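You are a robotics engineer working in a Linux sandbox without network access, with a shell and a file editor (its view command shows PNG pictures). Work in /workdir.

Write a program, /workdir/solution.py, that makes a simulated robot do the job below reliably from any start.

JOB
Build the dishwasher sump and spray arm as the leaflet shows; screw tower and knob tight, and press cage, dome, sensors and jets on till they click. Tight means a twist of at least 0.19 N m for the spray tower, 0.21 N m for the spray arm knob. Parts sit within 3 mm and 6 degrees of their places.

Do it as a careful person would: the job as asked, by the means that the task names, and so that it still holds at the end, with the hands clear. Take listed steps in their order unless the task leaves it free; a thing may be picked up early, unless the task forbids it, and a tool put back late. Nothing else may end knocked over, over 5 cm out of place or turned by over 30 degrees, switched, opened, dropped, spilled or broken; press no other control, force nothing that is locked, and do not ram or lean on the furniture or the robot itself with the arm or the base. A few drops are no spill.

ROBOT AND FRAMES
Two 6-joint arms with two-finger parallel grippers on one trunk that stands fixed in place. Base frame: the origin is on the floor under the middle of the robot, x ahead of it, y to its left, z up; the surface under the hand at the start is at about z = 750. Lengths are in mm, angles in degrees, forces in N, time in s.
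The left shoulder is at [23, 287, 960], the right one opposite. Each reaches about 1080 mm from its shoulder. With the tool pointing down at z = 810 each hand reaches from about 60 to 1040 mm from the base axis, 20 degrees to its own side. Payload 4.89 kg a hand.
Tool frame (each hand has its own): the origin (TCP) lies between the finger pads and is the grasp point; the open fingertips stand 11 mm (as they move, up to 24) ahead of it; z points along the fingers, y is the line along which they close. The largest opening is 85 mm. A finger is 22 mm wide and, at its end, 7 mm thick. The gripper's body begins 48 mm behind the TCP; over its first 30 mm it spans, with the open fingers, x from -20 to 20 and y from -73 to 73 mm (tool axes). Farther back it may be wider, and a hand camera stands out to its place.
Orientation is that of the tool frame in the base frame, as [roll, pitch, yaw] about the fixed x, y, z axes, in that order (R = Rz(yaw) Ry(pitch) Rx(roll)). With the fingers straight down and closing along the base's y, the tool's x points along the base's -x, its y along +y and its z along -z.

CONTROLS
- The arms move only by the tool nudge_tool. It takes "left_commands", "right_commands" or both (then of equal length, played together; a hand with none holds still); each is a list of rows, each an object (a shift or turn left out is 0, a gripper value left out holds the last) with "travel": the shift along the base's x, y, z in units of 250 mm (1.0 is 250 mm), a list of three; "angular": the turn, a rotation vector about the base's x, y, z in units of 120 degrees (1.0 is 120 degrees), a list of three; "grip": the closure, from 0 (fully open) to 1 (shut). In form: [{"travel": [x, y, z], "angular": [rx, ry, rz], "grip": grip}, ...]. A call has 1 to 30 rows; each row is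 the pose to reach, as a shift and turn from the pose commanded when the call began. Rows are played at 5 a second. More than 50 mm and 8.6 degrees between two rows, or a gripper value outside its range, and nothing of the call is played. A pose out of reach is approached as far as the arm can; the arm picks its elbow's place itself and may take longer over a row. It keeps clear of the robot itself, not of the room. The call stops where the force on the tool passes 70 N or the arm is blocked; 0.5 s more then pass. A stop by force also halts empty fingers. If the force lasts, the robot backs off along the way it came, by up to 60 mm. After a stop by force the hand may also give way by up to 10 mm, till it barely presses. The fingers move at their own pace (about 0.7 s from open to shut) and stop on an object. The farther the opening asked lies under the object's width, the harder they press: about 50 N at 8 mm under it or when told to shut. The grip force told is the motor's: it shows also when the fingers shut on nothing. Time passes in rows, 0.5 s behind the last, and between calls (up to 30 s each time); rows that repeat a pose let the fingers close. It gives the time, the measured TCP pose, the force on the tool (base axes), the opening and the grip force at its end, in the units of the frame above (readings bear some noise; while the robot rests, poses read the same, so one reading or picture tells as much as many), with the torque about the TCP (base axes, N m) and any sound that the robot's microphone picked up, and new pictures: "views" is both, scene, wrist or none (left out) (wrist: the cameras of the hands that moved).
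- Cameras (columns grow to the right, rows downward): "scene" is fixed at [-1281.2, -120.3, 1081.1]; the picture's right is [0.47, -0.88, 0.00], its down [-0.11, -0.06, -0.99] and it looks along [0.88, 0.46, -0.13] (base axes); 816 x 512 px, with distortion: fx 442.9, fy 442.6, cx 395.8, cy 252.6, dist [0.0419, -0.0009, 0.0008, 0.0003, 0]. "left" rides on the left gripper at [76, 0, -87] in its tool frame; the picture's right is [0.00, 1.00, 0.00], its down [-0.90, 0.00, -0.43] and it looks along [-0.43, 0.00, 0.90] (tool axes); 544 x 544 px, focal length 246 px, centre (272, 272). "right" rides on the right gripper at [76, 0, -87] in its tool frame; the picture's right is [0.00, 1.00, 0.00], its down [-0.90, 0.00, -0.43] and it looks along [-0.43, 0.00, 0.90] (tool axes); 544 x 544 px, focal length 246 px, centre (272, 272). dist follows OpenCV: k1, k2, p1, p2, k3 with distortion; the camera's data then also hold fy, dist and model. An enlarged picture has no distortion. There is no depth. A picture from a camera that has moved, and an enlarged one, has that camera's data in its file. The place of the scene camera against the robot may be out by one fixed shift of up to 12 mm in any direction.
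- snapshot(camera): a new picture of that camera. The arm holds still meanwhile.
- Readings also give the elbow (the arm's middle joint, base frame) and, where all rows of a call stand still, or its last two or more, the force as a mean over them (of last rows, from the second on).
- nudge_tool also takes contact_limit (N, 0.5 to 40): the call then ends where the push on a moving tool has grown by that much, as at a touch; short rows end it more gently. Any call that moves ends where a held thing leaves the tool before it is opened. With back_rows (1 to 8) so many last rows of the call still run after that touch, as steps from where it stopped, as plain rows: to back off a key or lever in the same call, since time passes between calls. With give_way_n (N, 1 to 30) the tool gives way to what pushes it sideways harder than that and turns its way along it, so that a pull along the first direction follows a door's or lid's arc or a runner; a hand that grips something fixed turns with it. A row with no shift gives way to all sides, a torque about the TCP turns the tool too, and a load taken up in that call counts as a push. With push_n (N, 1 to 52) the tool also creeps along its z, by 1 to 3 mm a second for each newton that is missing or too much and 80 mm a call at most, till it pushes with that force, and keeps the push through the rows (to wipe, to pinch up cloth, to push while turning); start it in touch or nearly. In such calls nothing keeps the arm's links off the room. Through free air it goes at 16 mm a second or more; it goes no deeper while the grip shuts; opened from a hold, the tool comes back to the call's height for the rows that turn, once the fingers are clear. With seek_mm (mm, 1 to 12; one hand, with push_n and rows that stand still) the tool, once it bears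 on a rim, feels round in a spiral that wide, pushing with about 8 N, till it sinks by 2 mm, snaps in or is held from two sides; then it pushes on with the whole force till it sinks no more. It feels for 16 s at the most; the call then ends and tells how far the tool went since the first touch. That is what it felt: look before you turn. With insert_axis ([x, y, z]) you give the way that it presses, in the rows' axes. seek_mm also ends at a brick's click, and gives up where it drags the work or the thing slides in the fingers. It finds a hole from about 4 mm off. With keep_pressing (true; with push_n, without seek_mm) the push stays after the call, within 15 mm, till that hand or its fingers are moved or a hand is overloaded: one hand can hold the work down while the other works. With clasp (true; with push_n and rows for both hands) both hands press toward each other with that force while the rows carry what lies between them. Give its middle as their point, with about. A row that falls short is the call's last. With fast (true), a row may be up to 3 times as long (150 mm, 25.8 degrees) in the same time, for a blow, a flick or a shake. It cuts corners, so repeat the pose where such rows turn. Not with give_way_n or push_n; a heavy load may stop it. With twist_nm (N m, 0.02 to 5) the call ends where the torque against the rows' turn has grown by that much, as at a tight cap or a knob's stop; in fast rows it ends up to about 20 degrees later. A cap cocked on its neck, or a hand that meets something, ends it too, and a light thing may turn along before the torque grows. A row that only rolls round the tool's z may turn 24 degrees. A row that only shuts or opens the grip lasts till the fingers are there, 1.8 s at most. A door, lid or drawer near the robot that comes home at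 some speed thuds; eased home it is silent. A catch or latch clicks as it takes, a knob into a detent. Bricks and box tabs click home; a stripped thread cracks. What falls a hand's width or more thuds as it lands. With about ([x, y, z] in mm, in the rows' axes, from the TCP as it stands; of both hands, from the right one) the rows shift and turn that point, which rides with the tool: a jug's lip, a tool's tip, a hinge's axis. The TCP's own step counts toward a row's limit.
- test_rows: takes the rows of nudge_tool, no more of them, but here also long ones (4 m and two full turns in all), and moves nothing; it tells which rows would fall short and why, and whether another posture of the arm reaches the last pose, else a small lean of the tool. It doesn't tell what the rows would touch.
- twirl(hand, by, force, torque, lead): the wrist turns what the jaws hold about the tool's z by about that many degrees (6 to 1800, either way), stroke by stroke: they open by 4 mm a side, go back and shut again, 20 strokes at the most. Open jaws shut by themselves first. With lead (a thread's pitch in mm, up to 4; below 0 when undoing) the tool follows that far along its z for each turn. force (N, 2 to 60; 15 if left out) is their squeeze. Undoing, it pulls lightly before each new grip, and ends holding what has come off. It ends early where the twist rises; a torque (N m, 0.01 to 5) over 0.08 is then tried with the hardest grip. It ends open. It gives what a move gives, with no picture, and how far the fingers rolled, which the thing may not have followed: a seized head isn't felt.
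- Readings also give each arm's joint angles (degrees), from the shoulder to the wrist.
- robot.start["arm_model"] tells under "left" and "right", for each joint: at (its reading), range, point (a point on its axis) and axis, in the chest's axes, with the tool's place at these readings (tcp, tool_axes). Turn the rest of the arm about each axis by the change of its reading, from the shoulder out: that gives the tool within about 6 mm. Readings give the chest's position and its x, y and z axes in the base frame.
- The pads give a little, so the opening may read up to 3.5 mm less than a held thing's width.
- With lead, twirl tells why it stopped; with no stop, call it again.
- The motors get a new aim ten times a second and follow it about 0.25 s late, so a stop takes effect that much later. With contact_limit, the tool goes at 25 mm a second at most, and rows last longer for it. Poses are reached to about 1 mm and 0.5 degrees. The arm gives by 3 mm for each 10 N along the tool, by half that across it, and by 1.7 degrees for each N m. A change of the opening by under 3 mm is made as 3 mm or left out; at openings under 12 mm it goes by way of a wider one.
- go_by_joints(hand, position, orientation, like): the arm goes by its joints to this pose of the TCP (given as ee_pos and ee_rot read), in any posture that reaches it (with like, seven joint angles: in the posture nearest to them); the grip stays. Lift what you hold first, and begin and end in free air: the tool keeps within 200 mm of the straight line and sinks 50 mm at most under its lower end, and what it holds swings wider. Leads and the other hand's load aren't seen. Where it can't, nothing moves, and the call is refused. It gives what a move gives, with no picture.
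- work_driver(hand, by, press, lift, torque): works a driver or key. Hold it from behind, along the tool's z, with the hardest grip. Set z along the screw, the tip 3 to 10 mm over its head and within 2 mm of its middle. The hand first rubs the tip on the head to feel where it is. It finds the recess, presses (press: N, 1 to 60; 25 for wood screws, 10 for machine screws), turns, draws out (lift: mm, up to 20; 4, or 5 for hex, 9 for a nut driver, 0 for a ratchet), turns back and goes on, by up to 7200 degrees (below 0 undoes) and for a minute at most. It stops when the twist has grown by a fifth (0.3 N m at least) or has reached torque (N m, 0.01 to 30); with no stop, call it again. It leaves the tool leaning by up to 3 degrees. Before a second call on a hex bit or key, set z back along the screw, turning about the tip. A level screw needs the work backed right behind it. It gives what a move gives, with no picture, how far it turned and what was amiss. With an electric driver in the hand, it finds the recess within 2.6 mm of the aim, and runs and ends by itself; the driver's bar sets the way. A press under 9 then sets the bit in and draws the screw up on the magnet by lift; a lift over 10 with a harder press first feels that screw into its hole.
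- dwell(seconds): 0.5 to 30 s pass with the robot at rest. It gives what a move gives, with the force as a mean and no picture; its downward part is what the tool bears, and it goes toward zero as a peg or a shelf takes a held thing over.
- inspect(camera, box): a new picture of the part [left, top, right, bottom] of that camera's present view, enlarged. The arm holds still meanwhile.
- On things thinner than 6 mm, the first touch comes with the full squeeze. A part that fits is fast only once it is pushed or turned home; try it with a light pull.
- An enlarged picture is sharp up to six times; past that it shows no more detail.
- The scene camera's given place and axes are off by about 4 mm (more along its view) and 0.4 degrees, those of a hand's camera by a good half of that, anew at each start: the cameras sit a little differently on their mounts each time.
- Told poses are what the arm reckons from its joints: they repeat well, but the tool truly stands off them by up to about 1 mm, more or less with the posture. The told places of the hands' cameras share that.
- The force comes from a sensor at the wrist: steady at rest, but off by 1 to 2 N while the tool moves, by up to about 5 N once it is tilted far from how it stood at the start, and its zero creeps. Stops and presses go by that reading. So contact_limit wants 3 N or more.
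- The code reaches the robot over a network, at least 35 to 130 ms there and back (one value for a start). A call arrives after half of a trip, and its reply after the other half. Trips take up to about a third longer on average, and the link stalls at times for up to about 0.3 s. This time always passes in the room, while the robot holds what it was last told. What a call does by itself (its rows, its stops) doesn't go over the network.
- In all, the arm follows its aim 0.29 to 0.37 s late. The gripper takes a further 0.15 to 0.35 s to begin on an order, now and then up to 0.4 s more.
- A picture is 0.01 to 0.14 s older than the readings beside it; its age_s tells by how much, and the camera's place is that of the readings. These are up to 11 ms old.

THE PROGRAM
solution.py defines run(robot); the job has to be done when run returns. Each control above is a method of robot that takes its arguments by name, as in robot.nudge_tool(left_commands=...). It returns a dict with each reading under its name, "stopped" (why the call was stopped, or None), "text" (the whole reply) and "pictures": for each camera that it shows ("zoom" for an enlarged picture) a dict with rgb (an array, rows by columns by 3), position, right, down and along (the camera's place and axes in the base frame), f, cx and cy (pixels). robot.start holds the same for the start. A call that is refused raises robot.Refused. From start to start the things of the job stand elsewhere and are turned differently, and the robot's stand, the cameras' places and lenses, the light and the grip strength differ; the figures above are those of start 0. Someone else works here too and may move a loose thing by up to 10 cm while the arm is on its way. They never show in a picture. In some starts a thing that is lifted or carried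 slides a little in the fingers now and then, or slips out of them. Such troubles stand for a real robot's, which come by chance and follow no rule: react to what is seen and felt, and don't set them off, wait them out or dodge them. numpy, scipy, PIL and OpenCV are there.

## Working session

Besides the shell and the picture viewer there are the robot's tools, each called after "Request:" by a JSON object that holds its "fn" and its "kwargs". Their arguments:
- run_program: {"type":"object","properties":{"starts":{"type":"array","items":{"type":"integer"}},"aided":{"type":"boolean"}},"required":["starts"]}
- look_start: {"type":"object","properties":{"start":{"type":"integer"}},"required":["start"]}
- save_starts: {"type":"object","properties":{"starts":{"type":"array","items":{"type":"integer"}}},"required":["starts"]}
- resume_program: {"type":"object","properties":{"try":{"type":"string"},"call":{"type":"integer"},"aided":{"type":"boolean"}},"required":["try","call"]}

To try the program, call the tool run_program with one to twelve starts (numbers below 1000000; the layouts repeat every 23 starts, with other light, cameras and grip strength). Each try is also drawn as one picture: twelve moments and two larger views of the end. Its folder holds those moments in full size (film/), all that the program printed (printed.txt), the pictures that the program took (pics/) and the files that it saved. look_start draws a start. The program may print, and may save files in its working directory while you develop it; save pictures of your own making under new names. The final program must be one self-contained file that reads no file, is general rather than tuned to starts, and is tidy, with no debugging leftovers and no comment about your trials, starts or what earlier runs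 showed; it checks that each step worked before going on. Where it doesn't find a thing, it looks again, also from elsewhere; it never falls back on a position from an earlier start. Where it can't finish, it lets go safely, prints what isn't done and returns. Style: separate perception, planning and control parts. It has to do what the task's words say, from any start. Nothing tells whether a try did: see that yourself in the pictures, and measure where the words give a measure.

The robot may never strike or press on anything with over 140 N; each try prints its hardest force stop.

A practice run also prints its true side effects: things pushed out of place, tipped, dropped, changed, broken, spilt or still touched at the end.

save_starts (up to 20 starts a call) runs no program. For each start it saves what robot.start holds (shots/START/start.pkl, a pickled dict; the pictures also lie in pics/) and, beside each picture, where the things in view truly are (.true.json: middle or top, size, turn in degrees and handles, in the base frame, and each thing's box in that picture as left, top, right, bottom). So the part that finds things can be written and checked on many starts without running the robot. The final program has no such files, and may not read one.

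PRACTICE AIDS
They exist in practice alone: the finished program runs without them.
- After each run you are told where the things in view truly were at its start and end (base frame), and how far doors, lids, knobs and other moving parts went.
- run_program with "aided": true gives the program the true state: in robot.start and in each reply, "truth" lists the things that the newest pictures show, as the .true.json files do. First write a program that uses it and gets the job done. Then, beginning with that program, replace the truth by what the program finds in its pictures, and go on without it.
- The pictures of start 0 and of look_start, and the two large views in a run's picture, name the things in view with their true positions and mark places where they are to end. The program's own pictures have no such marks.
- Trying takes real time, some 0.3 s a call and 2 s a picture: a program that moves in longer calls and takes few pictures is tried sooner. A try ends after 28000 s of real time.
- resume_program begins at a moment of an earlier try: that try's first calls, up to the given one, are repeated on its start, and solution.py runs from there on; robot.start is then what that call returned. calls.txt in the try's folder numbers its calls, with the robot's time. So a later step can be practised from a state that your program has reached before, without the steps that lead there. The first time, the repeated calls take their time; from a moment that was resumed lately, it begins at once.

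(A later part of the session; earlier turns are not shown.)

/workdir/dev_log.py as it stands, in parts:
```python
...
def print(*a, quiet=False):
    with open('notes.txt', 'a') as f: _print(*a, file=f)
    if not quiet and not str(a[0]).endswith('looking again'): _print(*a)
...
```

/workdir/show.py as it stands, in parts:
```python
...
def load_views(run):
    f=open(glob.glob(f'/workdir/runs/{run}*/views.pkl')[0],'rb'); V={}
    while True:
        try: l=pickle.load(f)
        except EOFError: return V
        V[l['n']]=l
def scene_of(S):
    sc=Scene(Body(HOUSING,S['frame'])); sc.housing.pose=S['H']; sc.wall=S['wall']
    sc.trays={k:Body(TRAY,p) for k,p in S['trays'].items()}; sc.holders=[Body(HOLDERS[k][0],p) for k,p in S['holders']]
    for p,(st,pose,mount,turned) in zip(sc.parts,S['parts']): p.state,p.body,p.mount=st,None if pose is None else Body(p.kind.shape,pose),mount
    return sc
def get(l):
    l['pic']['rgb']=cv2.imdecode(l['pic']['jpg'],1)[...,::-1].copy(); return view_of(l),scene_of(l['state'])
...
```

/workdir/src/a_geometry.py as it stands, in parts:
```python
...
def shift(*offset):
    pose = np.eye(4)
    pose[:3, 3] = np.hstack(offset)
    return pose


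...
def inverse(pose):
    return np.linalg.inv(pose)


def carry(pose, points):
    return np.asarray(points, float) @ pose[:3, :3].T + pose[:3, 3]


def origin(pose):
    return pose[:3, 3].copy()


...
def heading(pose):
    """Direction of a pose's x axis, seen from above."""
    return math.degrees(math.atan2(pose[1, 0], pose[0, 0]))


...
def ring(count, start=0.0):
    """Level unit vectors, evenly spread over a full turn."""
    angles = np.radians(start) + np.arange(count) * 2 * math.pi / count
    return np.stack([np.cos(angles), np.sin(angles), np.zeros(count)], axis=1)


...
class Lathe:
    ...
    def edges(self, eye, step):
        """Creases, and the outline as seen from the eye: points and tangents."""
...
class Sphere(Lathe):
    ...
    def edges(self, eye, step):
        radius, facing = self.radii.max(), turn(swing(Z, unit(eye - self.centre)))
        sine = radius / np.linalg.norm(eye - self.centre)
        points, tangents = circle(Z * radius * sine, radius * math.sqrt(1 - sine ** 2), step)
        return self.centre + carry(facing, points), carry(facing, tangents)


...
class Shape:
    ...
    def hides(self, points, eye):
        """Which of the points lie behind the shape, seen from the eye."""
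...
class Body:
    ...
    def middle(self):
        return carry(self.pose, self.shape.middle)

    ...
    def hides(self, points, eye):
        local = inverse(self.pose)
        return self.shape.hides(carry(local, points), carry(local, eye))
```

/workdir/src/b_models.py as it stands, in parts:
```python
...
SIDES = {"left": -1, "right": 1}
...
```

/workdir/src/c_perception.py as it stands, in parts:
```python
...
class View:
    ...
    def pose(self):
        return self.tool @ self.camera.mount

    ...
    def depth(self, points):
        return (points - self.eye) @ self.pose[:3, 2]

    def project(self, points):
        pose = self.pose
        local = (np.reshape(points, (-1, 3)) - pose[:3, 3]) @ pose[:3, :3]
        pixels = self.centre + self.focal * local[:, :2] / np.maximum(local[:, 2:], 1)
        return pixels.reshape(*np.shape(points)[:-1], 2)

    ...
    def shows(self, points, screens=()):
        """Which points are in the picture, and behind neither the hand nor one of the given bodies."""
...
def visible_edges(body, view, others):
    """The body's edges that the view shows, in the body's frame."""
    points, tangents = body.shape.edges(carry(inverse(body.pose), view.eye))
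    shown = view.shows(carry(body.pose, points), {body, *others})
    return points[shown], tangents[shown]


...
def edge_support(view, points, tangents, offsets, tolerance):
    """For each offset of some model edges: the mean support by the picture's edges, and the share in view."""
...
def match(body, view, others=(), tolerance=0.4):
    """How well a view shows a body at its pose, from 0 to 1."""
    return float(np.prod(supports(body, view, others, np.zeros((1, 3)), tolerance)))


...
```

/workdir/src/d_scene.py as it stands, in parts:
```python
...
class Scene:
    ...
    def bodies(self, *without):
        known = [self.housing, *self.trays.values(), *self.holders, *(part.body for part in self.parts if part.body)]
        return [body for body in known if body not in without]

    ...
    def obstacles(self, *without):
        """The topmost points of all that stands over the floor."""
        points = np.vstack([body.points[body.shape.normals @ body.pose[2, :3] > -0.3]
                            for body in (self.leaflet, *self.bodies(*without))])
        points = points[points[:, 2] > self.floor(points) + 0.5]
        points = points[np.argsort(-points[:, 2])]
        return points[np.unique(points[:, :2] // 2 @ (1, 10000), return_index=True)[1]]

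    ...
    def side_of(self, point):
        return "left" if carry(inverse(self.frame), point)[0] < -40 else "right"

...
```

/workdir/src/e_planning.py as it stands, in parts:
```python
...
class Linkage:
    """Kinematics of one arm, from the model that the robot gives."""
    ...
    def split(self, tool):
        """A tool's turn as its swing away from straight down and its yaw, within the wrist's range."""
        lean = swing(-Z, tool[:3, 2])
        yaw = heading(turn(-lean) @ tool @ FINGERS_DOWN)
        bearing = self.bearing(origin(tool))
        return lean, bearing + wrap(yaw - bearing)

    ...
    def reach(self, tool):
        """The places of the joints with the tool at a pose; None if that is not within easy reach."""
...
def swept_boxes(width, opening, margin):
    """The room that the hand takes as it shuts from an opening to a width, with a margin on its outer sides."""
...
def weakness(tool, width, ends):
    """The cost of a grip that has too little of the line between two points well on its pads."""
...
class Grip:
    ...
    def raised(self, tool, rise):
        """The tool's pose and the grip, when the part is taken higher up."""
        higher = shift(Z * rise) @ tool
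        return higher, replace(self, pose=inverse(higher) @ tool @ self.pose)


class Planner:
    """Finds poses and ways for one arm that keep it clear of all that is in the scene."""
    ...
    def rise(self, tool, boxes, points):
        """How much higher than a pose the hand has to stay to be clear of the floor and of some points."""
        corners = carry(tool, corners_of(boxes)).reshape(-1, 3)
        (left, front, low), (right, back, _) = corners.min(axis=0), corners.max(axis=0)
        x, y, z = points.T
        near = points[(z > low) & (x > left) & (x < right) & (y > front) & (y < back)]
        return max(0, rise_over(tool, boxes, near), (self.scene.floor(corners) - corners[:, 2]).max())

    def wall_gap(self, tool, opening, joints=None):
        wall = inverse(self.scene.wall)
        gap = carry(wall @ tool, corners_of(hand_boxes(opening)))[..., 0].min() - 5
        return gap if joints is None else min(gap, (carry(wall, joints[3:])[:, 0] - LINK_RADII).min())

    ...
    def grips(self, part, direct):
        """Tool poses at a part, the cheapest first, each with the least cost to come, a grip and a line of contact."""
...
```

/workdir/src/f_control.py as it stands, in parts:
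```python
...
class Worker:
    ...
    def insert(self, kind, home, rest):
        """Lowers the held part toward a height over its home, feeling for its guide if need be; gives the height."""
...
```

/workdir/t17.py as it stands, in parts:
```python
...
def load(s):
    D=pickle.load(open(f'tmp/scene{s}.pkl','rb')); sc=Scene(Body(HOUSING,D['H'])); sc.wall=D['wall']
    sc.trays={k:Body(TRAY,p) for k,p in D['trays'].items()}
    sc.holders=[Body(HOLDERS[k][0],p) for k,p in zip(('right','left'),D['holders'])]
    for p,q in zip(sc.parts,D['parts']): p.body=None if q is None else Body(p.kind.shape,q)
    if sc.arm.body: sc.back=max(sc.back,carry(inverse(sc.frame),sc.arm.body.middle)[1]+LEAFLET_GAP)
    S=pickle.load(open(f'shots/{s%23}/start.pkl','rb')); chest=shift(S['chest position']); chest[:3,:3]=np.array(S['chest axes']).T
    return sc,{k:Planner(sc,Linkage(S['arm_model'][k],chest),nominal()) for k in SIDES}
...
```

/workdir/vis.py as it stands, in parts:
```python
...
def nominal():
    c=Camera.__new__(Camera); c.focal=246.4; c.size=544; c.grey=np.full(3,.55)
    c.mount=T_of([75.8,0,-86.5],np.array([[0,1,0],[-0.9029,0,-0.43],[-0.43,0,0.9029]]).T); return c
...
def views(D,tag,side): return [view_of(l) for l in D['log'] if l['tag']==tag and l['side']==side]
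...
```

```bash
cd /workdir; cat src/b_models.py
```

```text
from a_geometry import *  # DEV
# ======================================================================================
# Models of the things and of the hand
# ======================================================================================

WELL, BOSS, FLOAT_PIN, BALL_CUP = (0, -56), (0, 22), (-70, -22), (-68, 40)
HEAT_PORT, TURBIDITY_PORT = (72, -20), (68, 40)
NIPPLES = (-175, -95, 95, 175)
BLADE_OUTLINE = ((14, 20), (70, 20), (196, 13.8), (206, 9.5), (210, 2.5))

# Colours against the housing's grey: log red/green, log blue/green, their spread, range of log brightness.
PALETTE = {
    "black": (0.03, -0.04, 0.14, -2.5, -0.75), "blue": (-0.39, 0.5, 0.2, -1.0, 0.1),
    "brass": (0.3, -0.85, 0.2, -1.2, 0.1), "brown": (0.5, -0.27, 0.13, -1.5, -0.3),
    "cream": (0.07, -0.2, 0.08, -0.3, 0.6), "gold": (0.27, -0.87, 0.17, -1.0, 0.1),
    "green": (-0.5, -0.44, 0.17, -1.2, 0.0), "grey": (-0.01, 0.0, 0.08, -0.8, 0.15),
    "mesh": (0.05, -0.07, 0.13, -1.2, -0.05), "orange": (0.65, -0.72, 0.17, -0.9, 0.1),
    "red": (1.15, -0.13, 0.25, -1.3, -0.2), "steel": (0.03, -0.03, 0.15, -1.0, 0.6),
    "teal": (-0.62, 0.02, 0.18, -1.3, -0.1), "white": (0.04, -0.04, 0.1, -0.1, 0.8),
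    "wood": (0.29, -0.43, 0.1, -1.0, 0.1), "yellow": (0.14, -0.92, 0.18, -0.7, 0.3)}

HOUSING = Shape(
    Lathe("grey", [(108, 30), (108, 42), (107.2, 43)], bore=(103.8, 35, 43)),
    Lathe("grey", [(27.5, 35), (27.5, 52.3), (26.8, 53)], WELL, (24.5, 35, 53)),
    Lathe("grey", [(22, 35), (22, 56), (21, 57)], BOSS, (18.6, 49, 57)),
    Lathe("grey", [(3, 49), (3, 64.5), (1.6, 66)], BOSS),
    Lathe("grey", [(14.1, 35), (14.1, 47)], TURBIDITY_PORT, (10.9, 35, 47)),
    Lathe("grey", [(9.55, 35), (9.55, 47)], HEAT_PORT, (6.4, 35, 47)),
    Lathe("grey", [(16, 35), (16, 41), (13, 41), (13, 48), (12, 49)], BALL_CUP, (10, 43, 49)),
    Lathe("grey", [(18.5, 35), (18.5, 39), (15.5, 39), (15.5, 45), (14.7, 46)], FLOAT_PIN),
    Lathe("grey", [(4, 46), (4, 66.6), (2.6, 68)], FLOAT_PIN),
    step=3.0)

FLOAT = Shape(Lathe("yellow", [(12, 0), (13, 1), (13, 19), (12, 20)], bore=(4.5, 0, 20), chamfer=1.2))
BALL = Shape(Sphere("red", 9.5), step=1.5)
DOME = Shape(Lathe("green", [(17.5, 0), (18.5, 1.2), (18.5, 31), (16.9, 34), (0, 35)], bore=(16, 0, 31)))
CAGE = Shape(Lathe("white", [(16, 0), (16, 24), (15.2, 25)], bore=(13.4, 0, 22)))
HEAT_SENSOR = Shape(
    Lathe("brass", [(5, 0), (6, 1), (6, 4.8)]),
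    Lathe("black", [(6, 4.8), (6, 6.6)]),
    Lathe("brass", [(6, 6.6), (6, 10)]),
    Lathe("brown", [(9, 10), (9, 23), (8, 24)]),
    *(block("steel", (x - 0.4, x + 0.4), (-2.4, 2.4), (24, 29)) for x in (-3, 3)),
    step=1.5)
TURBIDITY_SENSOR = Shape(
    Lathe("brass", [(9.5, 0), (10.5, 1), (10.5, 10)]),
    Lathe("black", [(14, 10), (14, 23), (13, 24)]),
    block("white", (-7, 7), (-4.5, 4.5), (24, 31)))
SCREEN = Shape(
    Prism("mesh", np.vstack([42 * ring(40) - 37 * Y, 37.5 * ring(40) + 41 * Y])[:, :2], 0, 1.5,
          holes=((0, -37, 28), (0, 41, 22.6))),
    block("black", (-20, 20), (-1, 5), (1.5, 14)),
    step=3.0)
DIVERTER = Shape(
    Prism("cream", 18 * ring(36)[:, :2], 0, 3, holes=((12, 0, 4), (0, 0, 3.5))),
    Lathe("cream", [(7, 3), (7, 20), (6, 21)], bore=(3.5, 3, 21)))
TOWER = Shape(
    Lathe("black", [(27.5, 0), (27.5, 17), (26.7, 18), (19, 18), (19, 21.5), (15, 25), (15, 43), (14, 44),
                    (8, 44), (8, 77.3), (6.3, 79)], bore=(22.5, 0, 12)),
    step=2.5)
FINE_FILTER = Shape(
    Lathe("grey", [(23, 0), (23, 2)]),
    Lathe("mesh", [(23.7, 2), (23.7, 34)], bore=(21, 2, 34)),
    *(Lathe("white", [(24, low), (24, low + 5)], bore=(23.6, low, low + 5)) for low in (1, 29)),
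    step=2.5)
COARSE_FILTER = Shape(
    Lathe("teal", [(19.3, 0), (20.5, 1.2), (20.5, 30), (27, 30), (27, 34), (26.2, 35)]),
    block("teal", (-20, 20), (-4, 4), (35, 49)),
    step=2.5)
BEARING_RING = Shape(
    Lathe("gold", [(14.3, 0), (15, 0.7), (15, 7.2), (14.3, 8)], bore=(8.5, 1, 8), chamfer=1.2), step=1.5)
SPRAY_ARM = Shape(
    Lathe("grey", [(22, 0), (22, 17), (21, 18)], bore=(8.6, 0, 18)),
    *(Prism("grey", [(side * (x - inset), half * (y - inset)) for x, y in BLADE_OUTLINE for half in (-1, 1)], low, high)
      for side in (-1, 1) for inset, low, high in ((0, 3, 12), (2, 12, 14))),
    *(Lathe("grey", [(4.5, 14), (4.5, 19.8), (3.3, 21)], (x, 0), (2, 20.9, 21)) for x in NIPPLES),
    step=2.5)
KNOB = Shape(Lathe("white", [(16, 0), (16, 14.7), (14.7, 16)], bore=(8.2, 0, 11)))
ORANGE_JET, BLUE_JET = (Shape(Lathe(colour, [(8.5, 0), (8.5, 11.5), (4.5, 15)], bore=(4.7, 0, 9)), step=1.5)
                        for colour in ("orange", "blue"))

TRAY_SIZE, TRAY_FLOOR, TRAY_RIM = np.array([250.0, 238.0]), 8.0, 13.0
TRAY = Shape(
    block("wood", (-122, 122), (-116, 116), (0, TRAY_FLOOR)),
    *(block("wood", (side * 122, side * 125), (-119, 119), (0, TRAY_RIM)) for side in (-1, 1)),
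    *(block("wood", (-122, 122), (side * 116, side * 119), (0, TRAY_RIM)) for side in (-1, 1)),
    step=4.0)
HOLDERS = {"left": (Shape(Lathe("wood", [(12.5, 0), (12.5, 4)], bore=(10, 0, 4))), (-92, -78)),
           "right": (Shape(Lathe("wood", [(10, 0), (10, 6)], bore=(7, 0, 6))), (0, -82))}
LEAFLET = Shape(block("white", (-260, 260), (0, 4), (0, 300)), step=8.0)

# The bench, in the housing's frame: x to the right, y toward the leaflet.
TABLE_HEIGHT, DECK_HEIGHT = 750, 35
SIDES = {"left": -1, "right": 1}
TRAY_OFFSET, BENCH_WIDTH, BENCH_FRONT, BENCH_BACK = 260, 430, -190, 210
LEAFLET_LEAN, LEAFLET_GAP, WALL_GAP = 30, 52, 31


@dataclass(frozen=True)
class Hold:
    """Where the pads may bear on a part: its width there, and from which height to which."""
    width: float
    low: float
    high: float
    closing: float = None       # the direction to close along, unless the part is round there
    at: tuple = (0, 0)


@dataclass(frozen=True, eq=False)
class Kind:
    """A kind of part: how it is held and how it is fitted."""
    name: str
    shape: Shape
    holds: tuple
    place: tuple                # of its foot when it is home
    entry: float                # how high over that place it first meets its guide
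    rest: float = 0             # how high over that place it rests till it is pressed or screwed
    fit: str = "loose"          # or "push", "click", "screw" or "jet"
    period: float = 0           # the turn after which it looks the same; 0 if it is round
    press: tuple = None         # height of the face to press on, the fingers' opening and direction of closing
    pitch: float = 0
    twist: float = 0            # at which it counts as tight, in N m
    lead: float = 0             # how far it is seated short of its final heading
    top: float = math.inf       # what stands over this height is too slight to be in the way

    @property
    def thread(self):
        """The angle that it turns through from its rest to its place."""
        return 360 * self.rest / self.pitch

    @property
    def solid(self):
        return self.shape.points[self.shape.points[:, 2] <= self.top]


KINDS = {kind.name: kind for kind in (
    Kind("float", FLOAT, (Hold(26, 1, 19),), (*FLOAT_PIN, 46), 22),
    Kind("ball", BALL, (Hold(19, 3.5, 9.5),), (*BALL_CUP, 43), 6),
    Kind("dome", DOME, (Hold(37, 2, 31),), (*FLOAT_PIN, 39.2), 29, 2.5, "click", press=(35, 0, 0)),
    Kind("cage", CAGE, (Hold(32, 2, 24),), (*BALL_CUP, 41.8), 21, 2.5, "click", press=(25, 0, 0)),
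    Kind("heat sensor", HEAT_SENSOR, (Hold(18, 10.5, 23),), (*HEAT_PORT, 37.3), 10, 1.5, "click",
         period=180, press=(24, 7, 90), top=24),
    Kind("turbidity sensor", TURBIDITY_SENSOR, (Hold(28, 10.5, 23),), (*TURBIDITY_PORT, 37.3), 10, 2.5, "click",
         period=180, press=(31, 0, 0)),
    Kind("screen", SCREEN, (Hold(40, 2, 14, 0, (0, 2)),), (0, -19, 35.5), 22, period=360),
    Kind("diverter disc", DIVERTER, (Hold(14, 4, 20),), (*BOSS, 49.3), 17, period=360),
    Kind("tower", TOWER, (Hold(30, 25.5, 43),), (*BOSS, 49), 22, 7, "screw", pitch=2.4, twist=0.19),
    Kind("fine filter", FINE_FILTER, (Hold(48, 2, 34),), (*WELL, 36), 17, 9, "push", press=(34, 38, 0)),
    Kind("coarse filter", COARSE_FILTER, (Hold(8, 36, 49, 90), Hold(41, 2, 28)), (*WELL, 40), 30, 0, "push",
         period=180, press=(49, 0, 0)),
    Kind("bearing ring", BEARING_RING, (Hold(30, 0, 7.4),), (*BOSS, 93), 35),
    Kind("spray arm", SPRAY_ARM, (Hold(44, 0, 17, 90),), (*BOSS, 101), 27, period=180, lead=100),
    Kind("knob", KNOB, (Hold(32, 6, 14.7),), (*BOSS, 119), 9, 8, "screw", pitch=2, twist=0.21),
    Kind("orange jet", ORANGE_JET, (Hold(17, 0, 11.5),), (175, 0, 14), 7, 1, "jet", press=(15, 0, 0)),
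    Kind("blue jet", BLUE_JET, (Hold(17, 0, 11.5),), (95, 0, 14), 7, 1, "jet", press=(15, 0, 0)))}

BLADE_HOLD = Hold(34.5, 3, 14, 90, (135, 0))

FULL_OPENING = 85.0
LINK_RADII, TRUNK_RADIUS = np.array([70, 60, 50]), 150
TRAVEL_HEIGHT, STROKE, SHOVE = 90, 150, 60
PARKING = {"left": (350, 480, 1050), "right": (380, -420, 1050)}
FINGERS_DOWN = turn(Y * 180)


def fingertip(opening):
    """How far the fingertips stand ahead of the tool's origin."""
    return math.sqrt(57.15 ** 2 - (opening / 2 - 5.4) ** 2) - 32.4


def hand_boxes(opening):
    """The hand as boxes in the tool frame: rows of (x, y, z) ranges. The first two are the pads."""
    gap, tip = opening / 2, fingertip(opening)
    finger = [((-11, 11), (gap, gap + 7), (tip - 37, tip)),
              ((-11, 11), (gap + 7, gap + 14), (tip - 45, tip - 6)),
              ((-19, 19), (gap, min(gap + 40, 76)), (-48, tip - 42))]
    boxes = [(xs, sorted(side * y for y in ys), zs) for xs, ys, zs in finger for side in (-1, 1)]
    boxes += [((-20, 20), (-75, 75), (-98, -48)), ((-38, 38), (-38, 38), (-240, -98)),
              ((-55, -37), (-18, 18), (-122, -82)), ((37, 98), (-15, 15), (-125, -80))]
    return np.array(boxes, float)


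def corners_of(boxes):
    return boxes[:, (0, 1, 2), list(itertools.product((0, 1), repeat=3))]
```

```bash
cd /workdir; grep -H "found fine\|gone" runs/03[046]*/notes.txt | grep -v start131 | cut -c6-120; export OMP_NUM_THREADS=1 OPENBLAS_NUM_THREADS=1; python3 show.py 036_start115 10 41 42
```

```text
030_start103/notes.txt:  [32 p11] found fine filter 0.51 [ 481.9 -112.7  775.3] 0.00
030_start103/notes.txt:  [208 p55] gone coarse filter
030_start104/notes.txt:  [32 p11] found fine filter 0.57 [ 423.1 -217.7  775.2] 0.00
030_start104/notes.txt:  [336 p82] gone bearing ring
030_start106/notes.txt:  [32 p11] found fine filter 0.57 [ 517.1 -148.8  775.4] 0.00
030_start106/notes.txt:  [173 p50] gone heat sensor
030_start106/notes.txt:  [482 p130] gone bearing ring
030_start111/notes.txt:  [32 p11] found fine filter 0.56 [ 489.2 -177.2  774.7] 0.00
030_start111/notes.txt:  [354 p91] gone bearing ring
030_start95/notes.txt:  [32 p11] found fine filter 0.53 [ 480.7 -253.7  775.5] 0.00
030_start95/notes.txt:  [181 p51] found fine filter 0.60 [ 479.8 -254.4  775.5] 0.00
030_start95/notes.txt:  [231 p69] gone bearing ring
030_start95/notes.txt:  [458 p114] gone coarse filter
030_start95/notes.txt:fine filter: it has not gone home; looking again
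030_start97/notes.txt:  [32 p11] found fine filter 0.50 [ 552.8 -185.3  775.3] 0.00
030_start97/notes.txt:  [339 p82] gone bearing ring
034_start100/notes.txt:  [32 p11] found fine filter 0.54 [ 481.4 -184.1  774.9] 0.00
034_start102/notes.txt:  [31 p11] found fine filter 0.59 [ 340.4 -132.   776. ] 0.00
034_start102/notes.txt:  [123 p35] gone cage
034_start102/notes.txt:  [213 p58] gone heat sensor
034_start103/notes.txt:  [32 p11] found fine filter 0.49 [ 481.7 -112.6  775.4] 0.00
034_start103/notes.txt:  [181 p47] gone heat sensor
034_start103/notes.txt:  [350 p89] gone tower
034_start110/notes.txt:  [31 p11] found fine filter 0.48 [ 453.7 -149.7  775.8] 0.00
034_start112/notes.txt:  [32 p11] found fine filter 0.55 [ 480.4 -184.1  775.1] 0.00
034_start113/notes.txt:  [32 p11] found fine filter 0.51 [ 517.  -290.2  774.9] 0.00
034_start93/notes.txt:  [32 p11] found fine filter 0.51 [ 481.6 -183.8  775. ] 0.00
034_start96/notes.txt:  [35 p12] found fine filter 0.52 [ 517.  -148.7  775.6] 0.00
036_start115/notes.txt:  [36 p12] found fine filter 0.62 [653.   27.7 802.7] 0.00
036_start117/notes.txt:  [32 p11] found fine filter 0.53 [ 481.1 -183.6  775.1] 0.00
036_start118/notes.txt:  [32 p11] found fine filter 0.42 [694.4   5.9 802.6] 0.00
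036_start118/notes.txt:  [103 p30] gone blue jet
036_start121/notes.txt:  [31 p11] found fine filter 0.51 [504.3 -69.3 775.5] 0.00
036_start122/notes.txt:  [32 p11] found fine filter 0.70 [675.3  72.8 802.1] 0.00
036_start122/notes.txt:  [93 p28] gone dome
036_start124/notes.txt:  [31 p11] found fine filter 0.48 [ 524.  -299.4  775.8] 0.00
036_start124/notes.txt:  [96 p28] gone dome
036_start124/notes.txt:  [196 p51] gone orange jet
036_start124/notes.txt:  [293 p73] gone orange jet
036_start126/notes.txt:  [32 p11] found fine filter 0.58 [ 482.1 -112.3  776. ] 0.00
036_start128/notes.txt:  [32 p11] found fine filter 0.50 [ 481.4 -114.4  774.7] 0.00
036_start130/notes.txt:  [31 p11] found fine filter 0.48 [514.9 -77.  776.2] 0.00
036_start132/notes.txt:  [32 p11] found fine filter 0.52 [ 552.3 -254.7  775.5] 0.00
036_start137/notes.txt:  [32 p11] found fine filter 0.52 [ 518.9 -276.8  775.4] 0.00
```

View /workdir/tmp/o.png

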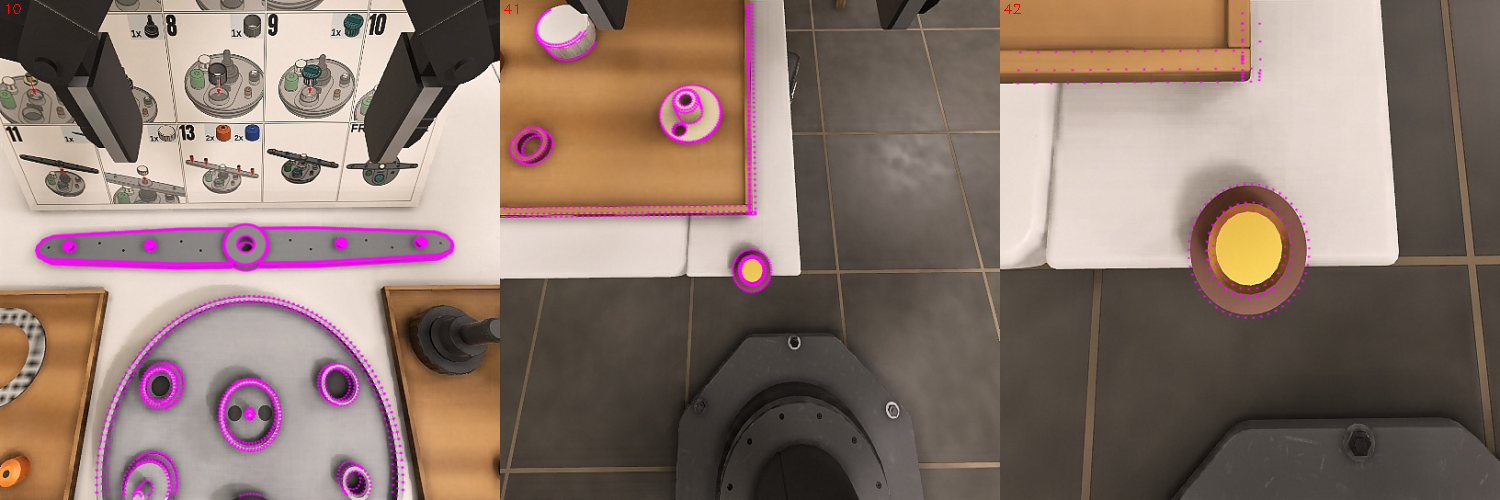

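```bash
cd /workdir; export OMP_NUM_THREADS=1 OPENBLAS_NUM_THREADS=1
python3 show.py 036_start132 11 19; cp tmp/o.png tmp/o1.png; python3 show.py 036_start121 58 59;  python3 -c "
from PIL import Image
a,b=Image.open('tmp/o1.png'),Image.open('tmp/o.png'); c=Image.new('RGB',(1000,1000)); c.paste(a,(0,0)); c.paste(b,(0,500)); c.save('tmp/o.png')"
cat > t38.py <<'E'
from show import *
from e_planning import *
import e_planning,time
e_planning.note=lambda *a: print(a)
np.set_printoptions(precision=1,suppress=True,linewidth=200)
run,n,ip=sys.argv[1],int(sys.argv[2]),int(sys.argv[3])
V=load_views(run); v,sc=get(V[n])
S=pickle.load(open(glob.glob(f'runs/{run}*/start.pkl')[0],'rb')); chest=shift(S['chest position']); chest[:3,:3]=np.array(S['chest axes']).T
P={k:Planner(sc,Linkage(S['arm_model'][k],chest),nominal()) for k in SIDES}
p=sc.parts[ip]; pl=P[sc.side_of(p.body.middle)]
print('fwd',sc.forward,'part',carry(inverse(sc.frame),p.body.middle),'wall',origin(inverse(sc.frame)@sc.wall),heading(inverse(sc.frame)@sc.wall))
pts=sc.obstacles(p.body); seen=set()
for cost,to_come,tool,ends,grip in pl.grips(p,False):
    if abs(grip.opening-grip.width-5)>0.1: continue
    lean,yaw=pl.linkage.split(tool); L=round(lean@-ring(1,yaw+90)[0]); key=(round(yaw),L)
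    if key in seen: continue
    seen.add(key)
    boxes = swept_boxes(grip.width, grip.opening, 2.5)
    r1,r2=pl.rise(tool, boxes, pts), pl.rise(tool, boxes, carry(tool @ grip.pose, p.kind.solid))
    t2,g2=grip.raised(tool,max(r1,r2))
    w=weakness(t2,grip.width,ends); j=pl.linkage.reach(t2)
    if w<99 and pl.wall_gap(t2,grip.opening)>-10: print(key,'cost %.1f rise %.1f %.1f weak %.1f'%(cost,r1,r2,w),'gap %.0f'%pl.wall_gap(t2,grip.opening),j is not None and round(pl.wall_gap(t2,grip.opening,j)))
E
python3 t38.py 036_start132 20 1 | head -70
```

```text
fwd -42.561516611769264 part [-349.3  -57.1   17.2] wall [-424.6   18.5    0. ] -2.499999999999998
(-43, 0) cost 1.8 rise 1.9 0.0 weak 5.1 gap -2 -11
(-58, 0) cost 1.8 rise 1.9 0.0 weak 5.1 gap -4 -11
(-28, 0) cost 1.9 rise 1.9 0.0 weak 5.1 gap -4 -11
(-13, 0) cost 1.9 rise 1.9 0.0 weak 5.1 gap -0 -11
(-73, 0) cost 1.9 rise 1.9 0.0 weak 5.1 gap -2 -11
(2, 0) cost 2.0 rise 1.9 0.0 weak 5.1 gap 8 -11
(-88, 0) cost 2.1 rise 1.9 0.0 weak 5.1 gap -4 -11
(17, 0) cost 2.1 rise 1.9 0.0 weak 5.1 gap 16 -11
(32, 0) cost 2.2 rise 1.9 0.0 weak 5.1 gap 16 -11
(47, 0) cost 2.4 rise 1.9 0.0 weak 5.1 gap 18 -11
(62, 0) cost 2.5 rise 1.9 0.0 weak 5.1 gap 16 -11
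(77, 0) cost 2.5 rise 1.9 0.0 weak 5.1 gap 16 -11
(92, 0) cost 2.7 rise 1.9 0.0 weak 5.1 gap 5 -11
(-178, 0) cost 2.7 rise 1.9 0.0 weak 5.1 gap -9 False
(167, 0) cost 2.8 rise 1.9 0.0 weak 5.1 gap -0 False
(107, 0) cost 2.8 rise 1.9 0.0 weak 5.1 gap -2 -11
(122, 0) cost 2.9 rise 1.9 0.0 weak 5.1 gap -4 -11
(152, 0) cost 2.9 rise 1.9 0.0 weak 5.1 gap -4 -11
(137, 0) cost 3.0 rise 1.9 0.0 weak 5.1 gap -2 -11
```

View /workdir/tmp/o.png

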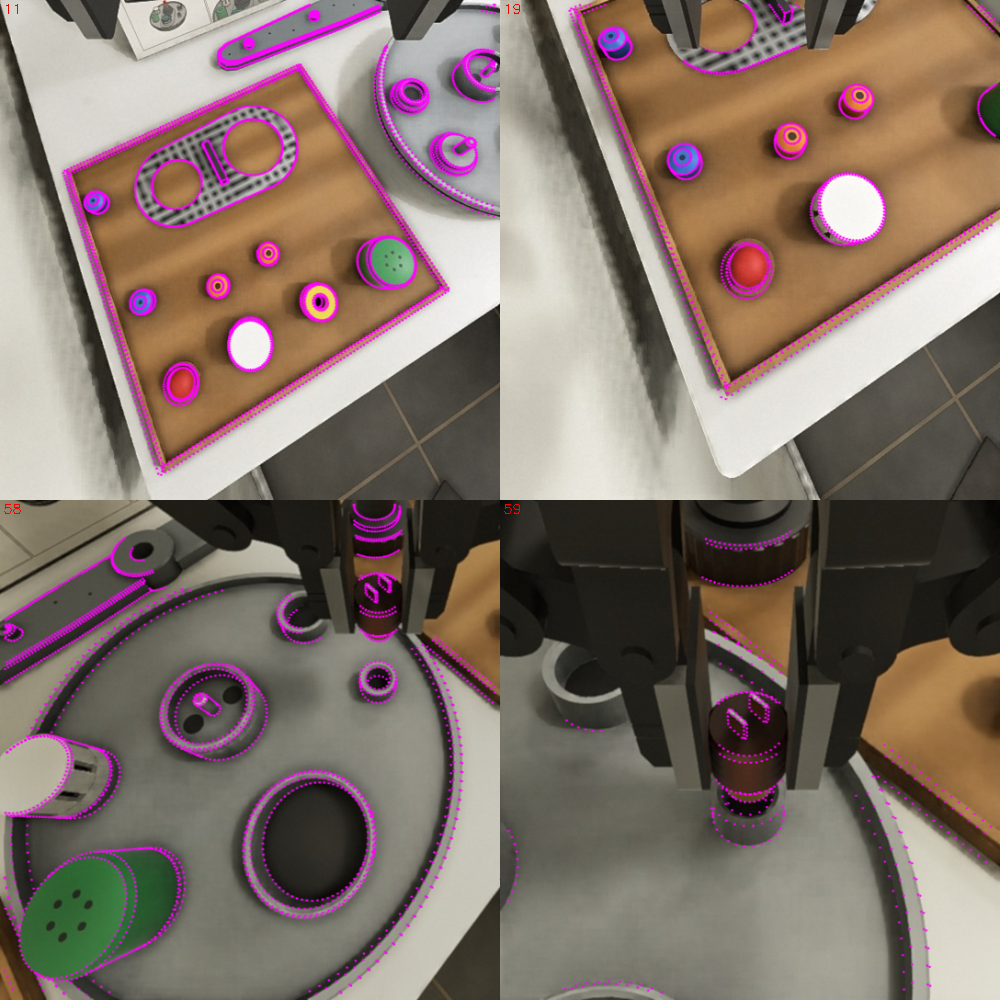

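```bash
cd /workdir; sed -n '/^class Shape/,$p' src/a_geometry.py; grep -n "^def \|^class " src/a_geometry.py | head -40; python3 - <<'E'
import pickle,sys
sys.path.insert(0,'src')
f=open('runs/036_start131/views.pkl','rb')
while True:
    l=pickle.load(f)
    if l['n']==69: break
print([t for t in l['truth'] if 'screen' in t['name']])
E
```

```text
class Shape:
    """Solids that make up one rigid thing; its origin lies under the middle of its foot."""

    def __init__(self, *solids, step=2.0):
        self.solids, self.step = solids, step
        faces = [solid.surface(step) for solid in solids]
        points, normals = stacked(faces)
        colours = np.repeat([solid.colour for solid in solids], [len(face[0]) for face in faces])
        outer = ~self.contains(points + 0.3 * normals, 0)
        self.points, self.normals, self.colours = points[outer], normals[outer], colours[outer]
        self.colour = max(sorted(set(self.colours)), key=list(self.colours).count)
        self.height = self.points[:, 2].max()
        self.radius = np.hypot(*self.points[:, :2].T).max()
        self.wide = self.radius > 45
        self.middle = Z * self.height / 2
        self.reach = np.linalg.norm(self.points - self.middle, axis=1).max()
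        foot = np.hypot(*self.points[self.points[:, 2] < 0.3, :2].T).max(initial=0)
        self.tipping = math.degrees(math.atan2(min(foot, 40), self.points[:, 2].mean()))

    def contains(self, points, skin):
        return np.any([solid.contains(points, skin) for solid in self.solids], axis=0)

    def edges(self, eye):
        points, tangents = stacked([solid.edges(eye, self.step * 0.75) for solid in self.solids])
        outer = ~self.contains(points, 0.2)
        return points[outer], tangents[outer]

    def hides(self, points, eye):
        """Which of the points lie behind the shape, seen from the eye."""
        hidden = np.zeros(len(points), bool)
        rays = unit(eye - points)
        for solid in self.solids:
            offset = solid.centre - points
            along = (offset * rays).sum(axis=1)
            chord = solid.reach ** 2 - (offset ** 2).sum(axis=1) + along ** 2
            chord = np.sqrt(np.maximum(chord, 0))
            near, far = np.maximum(along - chord, 0.5), along + chord
            open_rays = np.nonzero((far > near) & ~hidden)[0]
            fractions = np.linspace(0, 1, int(np.clip(2 * solid.reach, 16, 48))) ** 1.6
            depths = near[open_rays, None] + (far - near)[open_rays, None] * fractions
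            probes = points[open_rays, None] + depths[..., None] * rays[open_rays, None]
            hidden[open_rays] = solid.contains(probes, 0.15).any(axis=1)
        return hidden


@dataclass(eq=False)
class Body:
    """A shape at a pose in the base frame."""
    shape: Shape
    pose: np.ndarray

    @property
    def middle(self):
        return carry(self.pose, self.shape.middle)

    @property
    def points(self):
        return carry(self.pose, self.shape.points)

    def hides(self, points, eye):
        local = inverse(self.pose)
        return self.shape.hides(carry(local, points), carry(local, eye))
23:def unit(vectors):
28:def shift(*offset):
34:def turn(vector, about=None):
43:def inverse(pose):
47:def carry(pose, points):
51:def origin(pose):
55:def rotation_vector(pose):
59:def heading(pose):
64:def tilt(pose):
69:def wrap(angle, period=360):
73:def swing(start, end):
81:def level(pose):
86:def ring(count, start=0.0):
92:def line(start, end, step):
99:def circle(centre, radius, step):
105:def stacked(pairs):
110:class Lathe:
171:class Sphere(Lathe):
185:class Prism:
231:def block(colour, xs, ys, zs):
235:class Shape:
281:class Body:
[{'name': 'sump screen', 'centre': [667.0, 165.0, 801.0], 'size': [84.0, 156.0, 14.0], 'yaw': -100.0, 'tilt': 37, 'foot_top_z': [747.0, 854.0]}]
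```

```bash
cd /workdir; export OMP_NUM_THREADS=1 OPENBLAS_NUM_THREADS=1; cat > t39.py <<'E'
from show import *
np.set_printoptions(precision=2,suppress=True,linewidth=200)
def through(body,view,others):
    P,T=[],[]
    for b in others:
        if np.linalg.norm(b.middle-body.middle)>b.shape.reach+body.shape.reach+60: continue
        p,t=visible_edges(b,view,others); P.append(carry(b.pose,p)); T.append(t@b.pose[:3,:3].T)
    if not P: return 0,0
    P,T=np.vstack(P),np.vstack(T); h=body.hides(P,view.eye)
    if h.sum()<3: return h.sum(),0
    return h.sum(),[round(float(edge_support(view,P[h],T[h],np.zeros((1,3)),tol)[0][0]),2) for tol in (0.5,1)]
for run,ns,names in (('036_start115',(11,12),['fine filter']),('036_start118',(10,11),['fine filter']),('036_start122',(10,11),['fine filter']),('036_start131',(75,76,80,88,98,103,105,128),['fine filter','knob','screen'])):
    V=load_views(run)
    for n in ns:
        v,sc=get(V[n]); 
        if run[-3:]!='131': sc=scene_of(V[ns[-1]]['state'])
        for p in sc.parts:
            if p.kind.name in names and p.body and v.shows(p.body.middle[None])[0]: print(run,n,p.kind.name,p.body.middle,round(match(p.body,v,sc.bodies(p.body)),2),through(p.body,v,sc.bodies(p.body)))
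V=load_views('036_start128')
for n in range(12,140,4):
    if n not in V: continue
    v,sc=get(V[n])
    print(n,[(p.kind.name[:5],*through(p.body,v,sc.bodies(p.body))) for p in sc.parts if p.body and p.state!='held' and v.shows(p.body.middle[None])[0] and through(p.body,v,sc.bodies(p.body))[0]>10])
E
timeout 500 python3 t39.py | sed 's/np.int64//g' | cut -c1-260
```

```text
036_start115 12 fine filter [653.    27.73 802.69] 0.63 ((101), [0.76, 0.75])
036_start118 11 fine filter [694.41   5.88 802.6 ] 0.42 ((114), [0.63, 0.61])
036_start122 11 fine filter [675.28  72.8  802.06] 0.7 ((116), [0.84, 0.84])
036_start131 75 fine filter [529.59 130.63 801.89] 0.56 ((207), [0.88, 0.88])
036_start131 76 knob [865.34 141.14 757.89] 0.43 ((78), [0.47, 0.6])
036_start131 80 knob [834.55 153.74 766.84] 0.58 ((0), 0)
036_start131 88 screen [ 636.23 -114.4   756.89] 0.48 ((4), [0.97, 0.97])
036_start131 98 knob [864.85 142.97 757.89] 0.45 ((76), [0.51, 0.6])
036_start131 103 knob [821.37 142.54 766.84] 0.6 ((0), 0)
036_start131 105 screen [ 637.2  -113.7   756.89] 0.46 ((3), [0.96, 0.97])
036_start131 105 fine filter [ 438.19 -142.62  774.89] 0.35 ((8), [0.55, 0.61])
12 []
16 []
20 [('ball', (13), [0.22, 0.34])]
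24 []
28 [('dome', (16), [-0.06, 0.09])]
32 [('ball', (26), [-0.03, -0.01]), ('dome', (314), [0.1, 0.2])]
36 []
40 []
44 []
48 []
52 []
56 []
60 [('dome', (332), [0.31, 0.33]), ('cage', (194), [0.27, 0.32])]
64 [('dome', (331), [0.3, 0.32]), ('cage', (194), [0.23, 0.28])]
68 []
72 []
76 [('cage', (178), [0.07, 0.12])]
80 [('dome', (331), [0.29, 0.32]), ('cage', (194), [0.24, 0.29])]
84 [('dome', (332), [0.27, 0.3]), ('cage', (194), [0.24, 0.28])]
88 []
92 []
96 [('dome', (332), [0.29, 0.32]), ('cage', (194), [0.25, 0.29])]
100 [('dome', (334), [0.3, 0.32]), ('cage', (194), [0.27, 0.31])]
104 []
108 []
112 []
116 [('dome', (328), [0.22, 0.3]), ('cage', (198), [0.17, 0.19]), ('heat ', (35), [0.13, 0.17]), ('turbi', (68), [-0.04, -0.03])]
120 []
124 [('turbi', (50), [0.01, 0.0])]
128 [('dome', (319), [0.07, 0.13]), ('cage', (197), [0.09, 0.14]), ('turbi', (47), [-0.12, -0.08]), ('scree', (11), [0.17, 0.4])]
132 [('coars', (23), [0.26, 0.29])]
136 [('dome', (317), [0.12, 0.18]), ('heat ', (34), [0.03, 0.1]), ('tower', (13), [-0.15, -0.03])]
```

```bash
cd /workdir; export OMP_NUM_THREADS=1 OPENBLAS_NUM_THREADS=1; python3 show.py 036_start131 80 88 128
```

```text
(no output)
```

View /workdir/tmp/o.png

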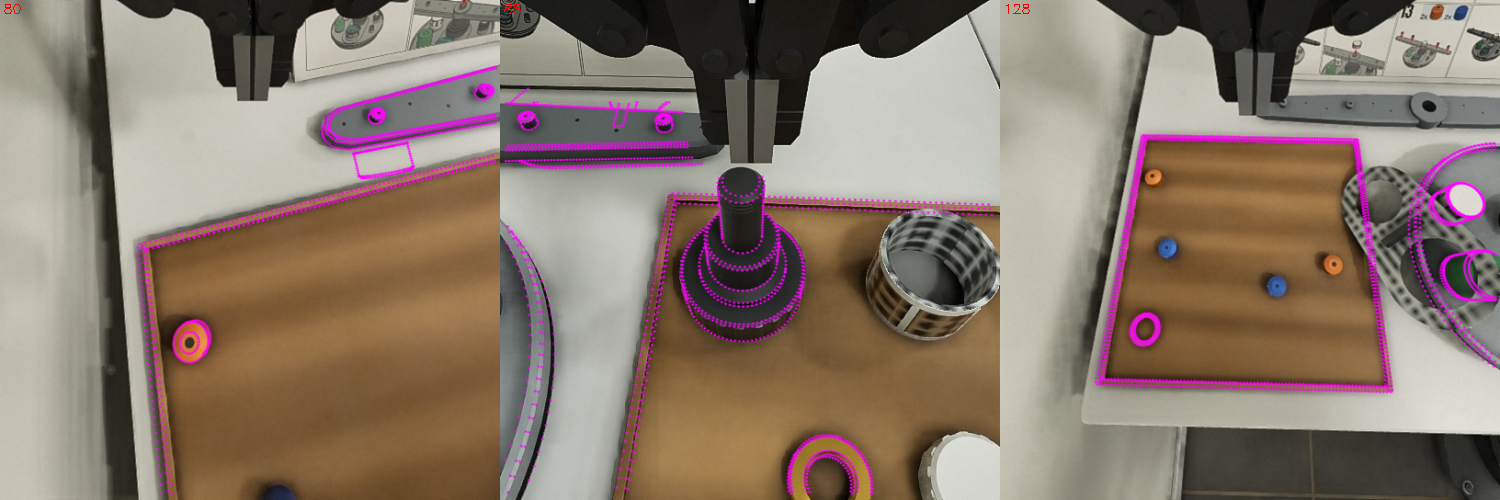

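```bash
cd /workdir; export OMP_NUM_THREADS=1 OPENBLAS_NUM_THREADS=1; head -22 src/a_geometry.py; cat > t39.py <<'E'
from show import *
from scipy.spatial import cKDTree
np.set_printoptions(precision=2,suppress=True,linewidth=200)
def novelty(body, view, others):
    taken = [view.project(carry(other.pose, visible_edges(other, view, ())[0])) for other in others if other.shape.height>6]
    points, tangents = visible_edges(body, view, others)
    points, tangents = carry(body.pose, points), tangents @ body.pose[:3, :3].T
    own = cKDTree(np.vstack(taken)).query(view.project(points))[0] > 2.5 * view.focal / view.depth(body.middle)
    al=carry(body.pose,body.shape.edges(carry(inverse(body.pose), view.eye))[0]); total=(~body.hides(al,view.eye)).sum()
    if own.sum()<5: return 0,0
    return round(float(edge_support(view, points[own], tangents[own], np.zeros((1, 3)), 0.4)[0][0]),2), round(float(own.sum()/total),2)
for run,ns,names in (('036_start115',(11,12),['fine filter']),('036_start118',(10,11),['fine filter']),('036_start122',(10,11),['fine filter']),('036_start131',(75,76,80,88,98,103,105,128),['fine filter','knob','screen'])):
    V=load_views(run)
    for n in ns:
        v,sc=get(V[n]); 
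        if run[-3:]!='131': sc=scene_of(V[ns[-1]]['state'])
        for p in sc.parts:
            if p.kind.name in names and p.body and v.shows(p.body.middle[None])[0]: print(run,n,p.kind.name,p.body.middle,round(match(p.body,v,sc.bodies(p.body)),2),novelty(p.body,v,sc.bodies(p.body)))
for r in ('036_start128','036_start124','036_start117','036_start137','034_start113'):
  V=load_views(r); sc=scene_of(V[11]['state'])
  for n in (10,11):
    v,_=get(V[n])
    print(n,[(p.kind.name[:5],round(match(p.body,v,sc.bodies(p.body)),2),*novelty(p.body,v,sc.bodies(p.body))) for p in sc.parts if p.body and v.shows(p.body.middle[None])[0]])
E
timeout 500 python3 t39.py | cut -c1-330
```

```text
"""Builds the dishwasher sump and spray arm, step by step as the leaflet shows.

The file has five parts: geometry, models of the things, perception (hand cameras only),
planning (grips, viewpoints, clearance) and control, followed by the job itself.
Lengths are in mm, angles in degrees, forces in N; poses are 4 x 4 matrices.
"""
import itertools
import math
from dataclasses import dataclass, replace

import cv2
import numpy as np
from scipy.optimize import linear_sum_assignment
from scipy.spatial.transform import Rotation

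# ======================================================================================
# Geometry
# ======================================================================================

X, Y, Z = np.eye(3)


036_start115 12 fine filter [653.    27.73 802.69] 0.63 (0.63, 0.27)
036_start118 11 fine filter [694.41   5.88 802.6 ] 0.42 (0.24, 0.21)
036_start122 11 fine filter [675.28  72.8  802.06] 0.7 (0.6, 0.27)
036_start131 75 fine filter [529.59 130.63 801.89] 0.56 (0.1, 0.07)
036_start131 76 knob [865.34 141.14 757.89] 0.43 (0.55, 0.56)
036_start131 80 knob [834.55 153.74 766.84] 0.58 (0.61, 0.97)
036_start131 88 screen [ 636.23 -114.4   756.89] 0.48 (0.68, 0.21)
036_start131 98 knob [864.85 142.97 757.89] 0.45 (0.52, 0.6)
036_start131 103 knob [821.37 142.54 766.84] 0.6 (0.63, 0.97)
036_start131 105 screen [ 637.2  -113.7   756.89] 0.46 (0.66, 0.22)
036_start131 105 fine filter [ 438.19 -142.62  774.89] 0.35 (0.6, 0.83)
10 [('heat ', 0.24, 0.32, 1.0), ('turbi', 0.65, 0.85, 1.0), ('diver', 0.72, 0.78, 1.0), ('tower', 0.52, 0.57, 1.0), ('fine ', 0.49, 0.61, 1.0), ('coars', 0.74, 0.8, 1.0), ('beari', 0.91, 0.96, 1.0), ('knob', 0.82, 0.86, 1.0)]
11 [('float', 0.88, 0.94, 1.0), ('ball', 0.89, 0.94, 0.66), ('dome', 0.84, 0.9, 1.0), ('cage', 0.9, 0.95, 1.0), ('scree', 0.69, 0.74, 1.0), ('orang', 0.82, 0.91, 1.0), ('orang', 0.72, 0.86, 1.0), ('blue ', 0.79, 0.85, 1.0), ('blue ', 0.77, 0.82, 1.0)]
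10 [('heat ', 0.18, 0.55, 1.0), ('turbi', 0.64, 0.83, 1.0), ('diver', 0.67, 0.73, 1.0), ('tower', 0.5, 0.54, 1.0), ('fine ', 0.48, 0.65, 0.87), ('coars', 0.73, 0.84, 1.0), ('beari', 0.9, 0.95, 0.56), ('knob', 0.85, 0.89, 1.0), ('orang', 0.19, 0.49, 0.29)]
11 [('float', 0.8, 0.92, 0.85), ('ball', 0.92, 0.98, 1.0), ('dome', 0.85, 0.94, 1.0), ('cage', 0.88, 0.95, 1.0), ('scree', 0.72, 0.76, 1.0), ('orang', 0.34, 0.83, 1.0), ('blue ', 0.81, 0.88, 1.0), ('blue ', 0.8, 0.85, 1.0)]
10 [('heat ', 0.44, 0.63, 1.0), ('turbi', 0.71, 0.87, 1.0), ('diver', 0.65, 0.7, 1.0), ('tower', 0.58, 0.61, 0.97), ('fine ', 0.52, 0.65, 1.0), ('coars', 0.69, 0.79, 0.94), ('beari', 0.88, 0.95, 1.0), ('knob', 0.86, 0.91, 1.0)]
11 [('float', 0.9, 0.95, 1.0), ('ball', 0.91, 0.97, 0.66), ('dome', 0.84, 0.92, 1.0), ('cage', 0.91, 0.96, 1.0), ('scree', 0.7, 0.74, 1.0), ('orang', 0.68, 0.9, 1.0), ('orang', 0.7, 0.86, 1.0), ('blue ', 0.78, 0.83, 1.0), ('blue ', 0.7, 0.75, 0.79)]
10 [('heat ', 0.39, 0.62, 1.0), ('turbi', 0.66, 0.85, 1.0), ('diver', 0.66, 0.72, 1.0), ('tower', 0.55, 0.59, 1.0), ('fine ', 0.51, 0.64, 1.0), ('coars', 0.76, 0.82, 0.87), ('beari', 0.88, 0.95, 1.0), ('spray', 0.66, 0.7, 0.5), ('knob', 0.85, 0.9, 1.0)]
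11 [('float', 0.86, 0.91, 0.98), ('ball', 0.91, 0.96, 1.0), ('dome', 0.86, 0.94, 1.0), ('cage', 0.92, 0.97, 1.0), ('scree', 0.69, 0.74, 1.0), ('orang', 0.65, 0.85, 1.0), ('orang', 0.59, 0.78, 0.75), ('blue ', 0.78, 0.85, 1.0), ('blue ', 0.79, 0.84, 1.0)]
10 [('heat ', 0.24, 0.31, 1.0), ('turbi', 0.64, 0.87, 1.0), ('diver', 0.64, 0.7, 0.96), ('tower', 0.53, 0.58, 0.98), ('fine ', 0.51, 0.64, 1.0), ('coars', 0.72, 0.79, 0.97), ('beari', 0.87, 0.92, 1.0), ('spray', 0.68, 0.72, 0.48), ('knob', 0.85, 0.91, 1.0)]
11 [('float', 0.87, 0.97, 1.0), ('ball', 0.91, 0.97, 0.7), ('dome', 0.85, 0.94, 1.0), ('cage', 0.91, 0.96, 1.0), ('scree', 0.7, 0.76, 1.0), ('orang', 0.71, 0.91, 1.0), ('orang', 0.66, 0.88, 1.0), ('blue ', 0.76, 0.83, 1.0), ('blue ', 0.65, 0.7, 0.89)]
```

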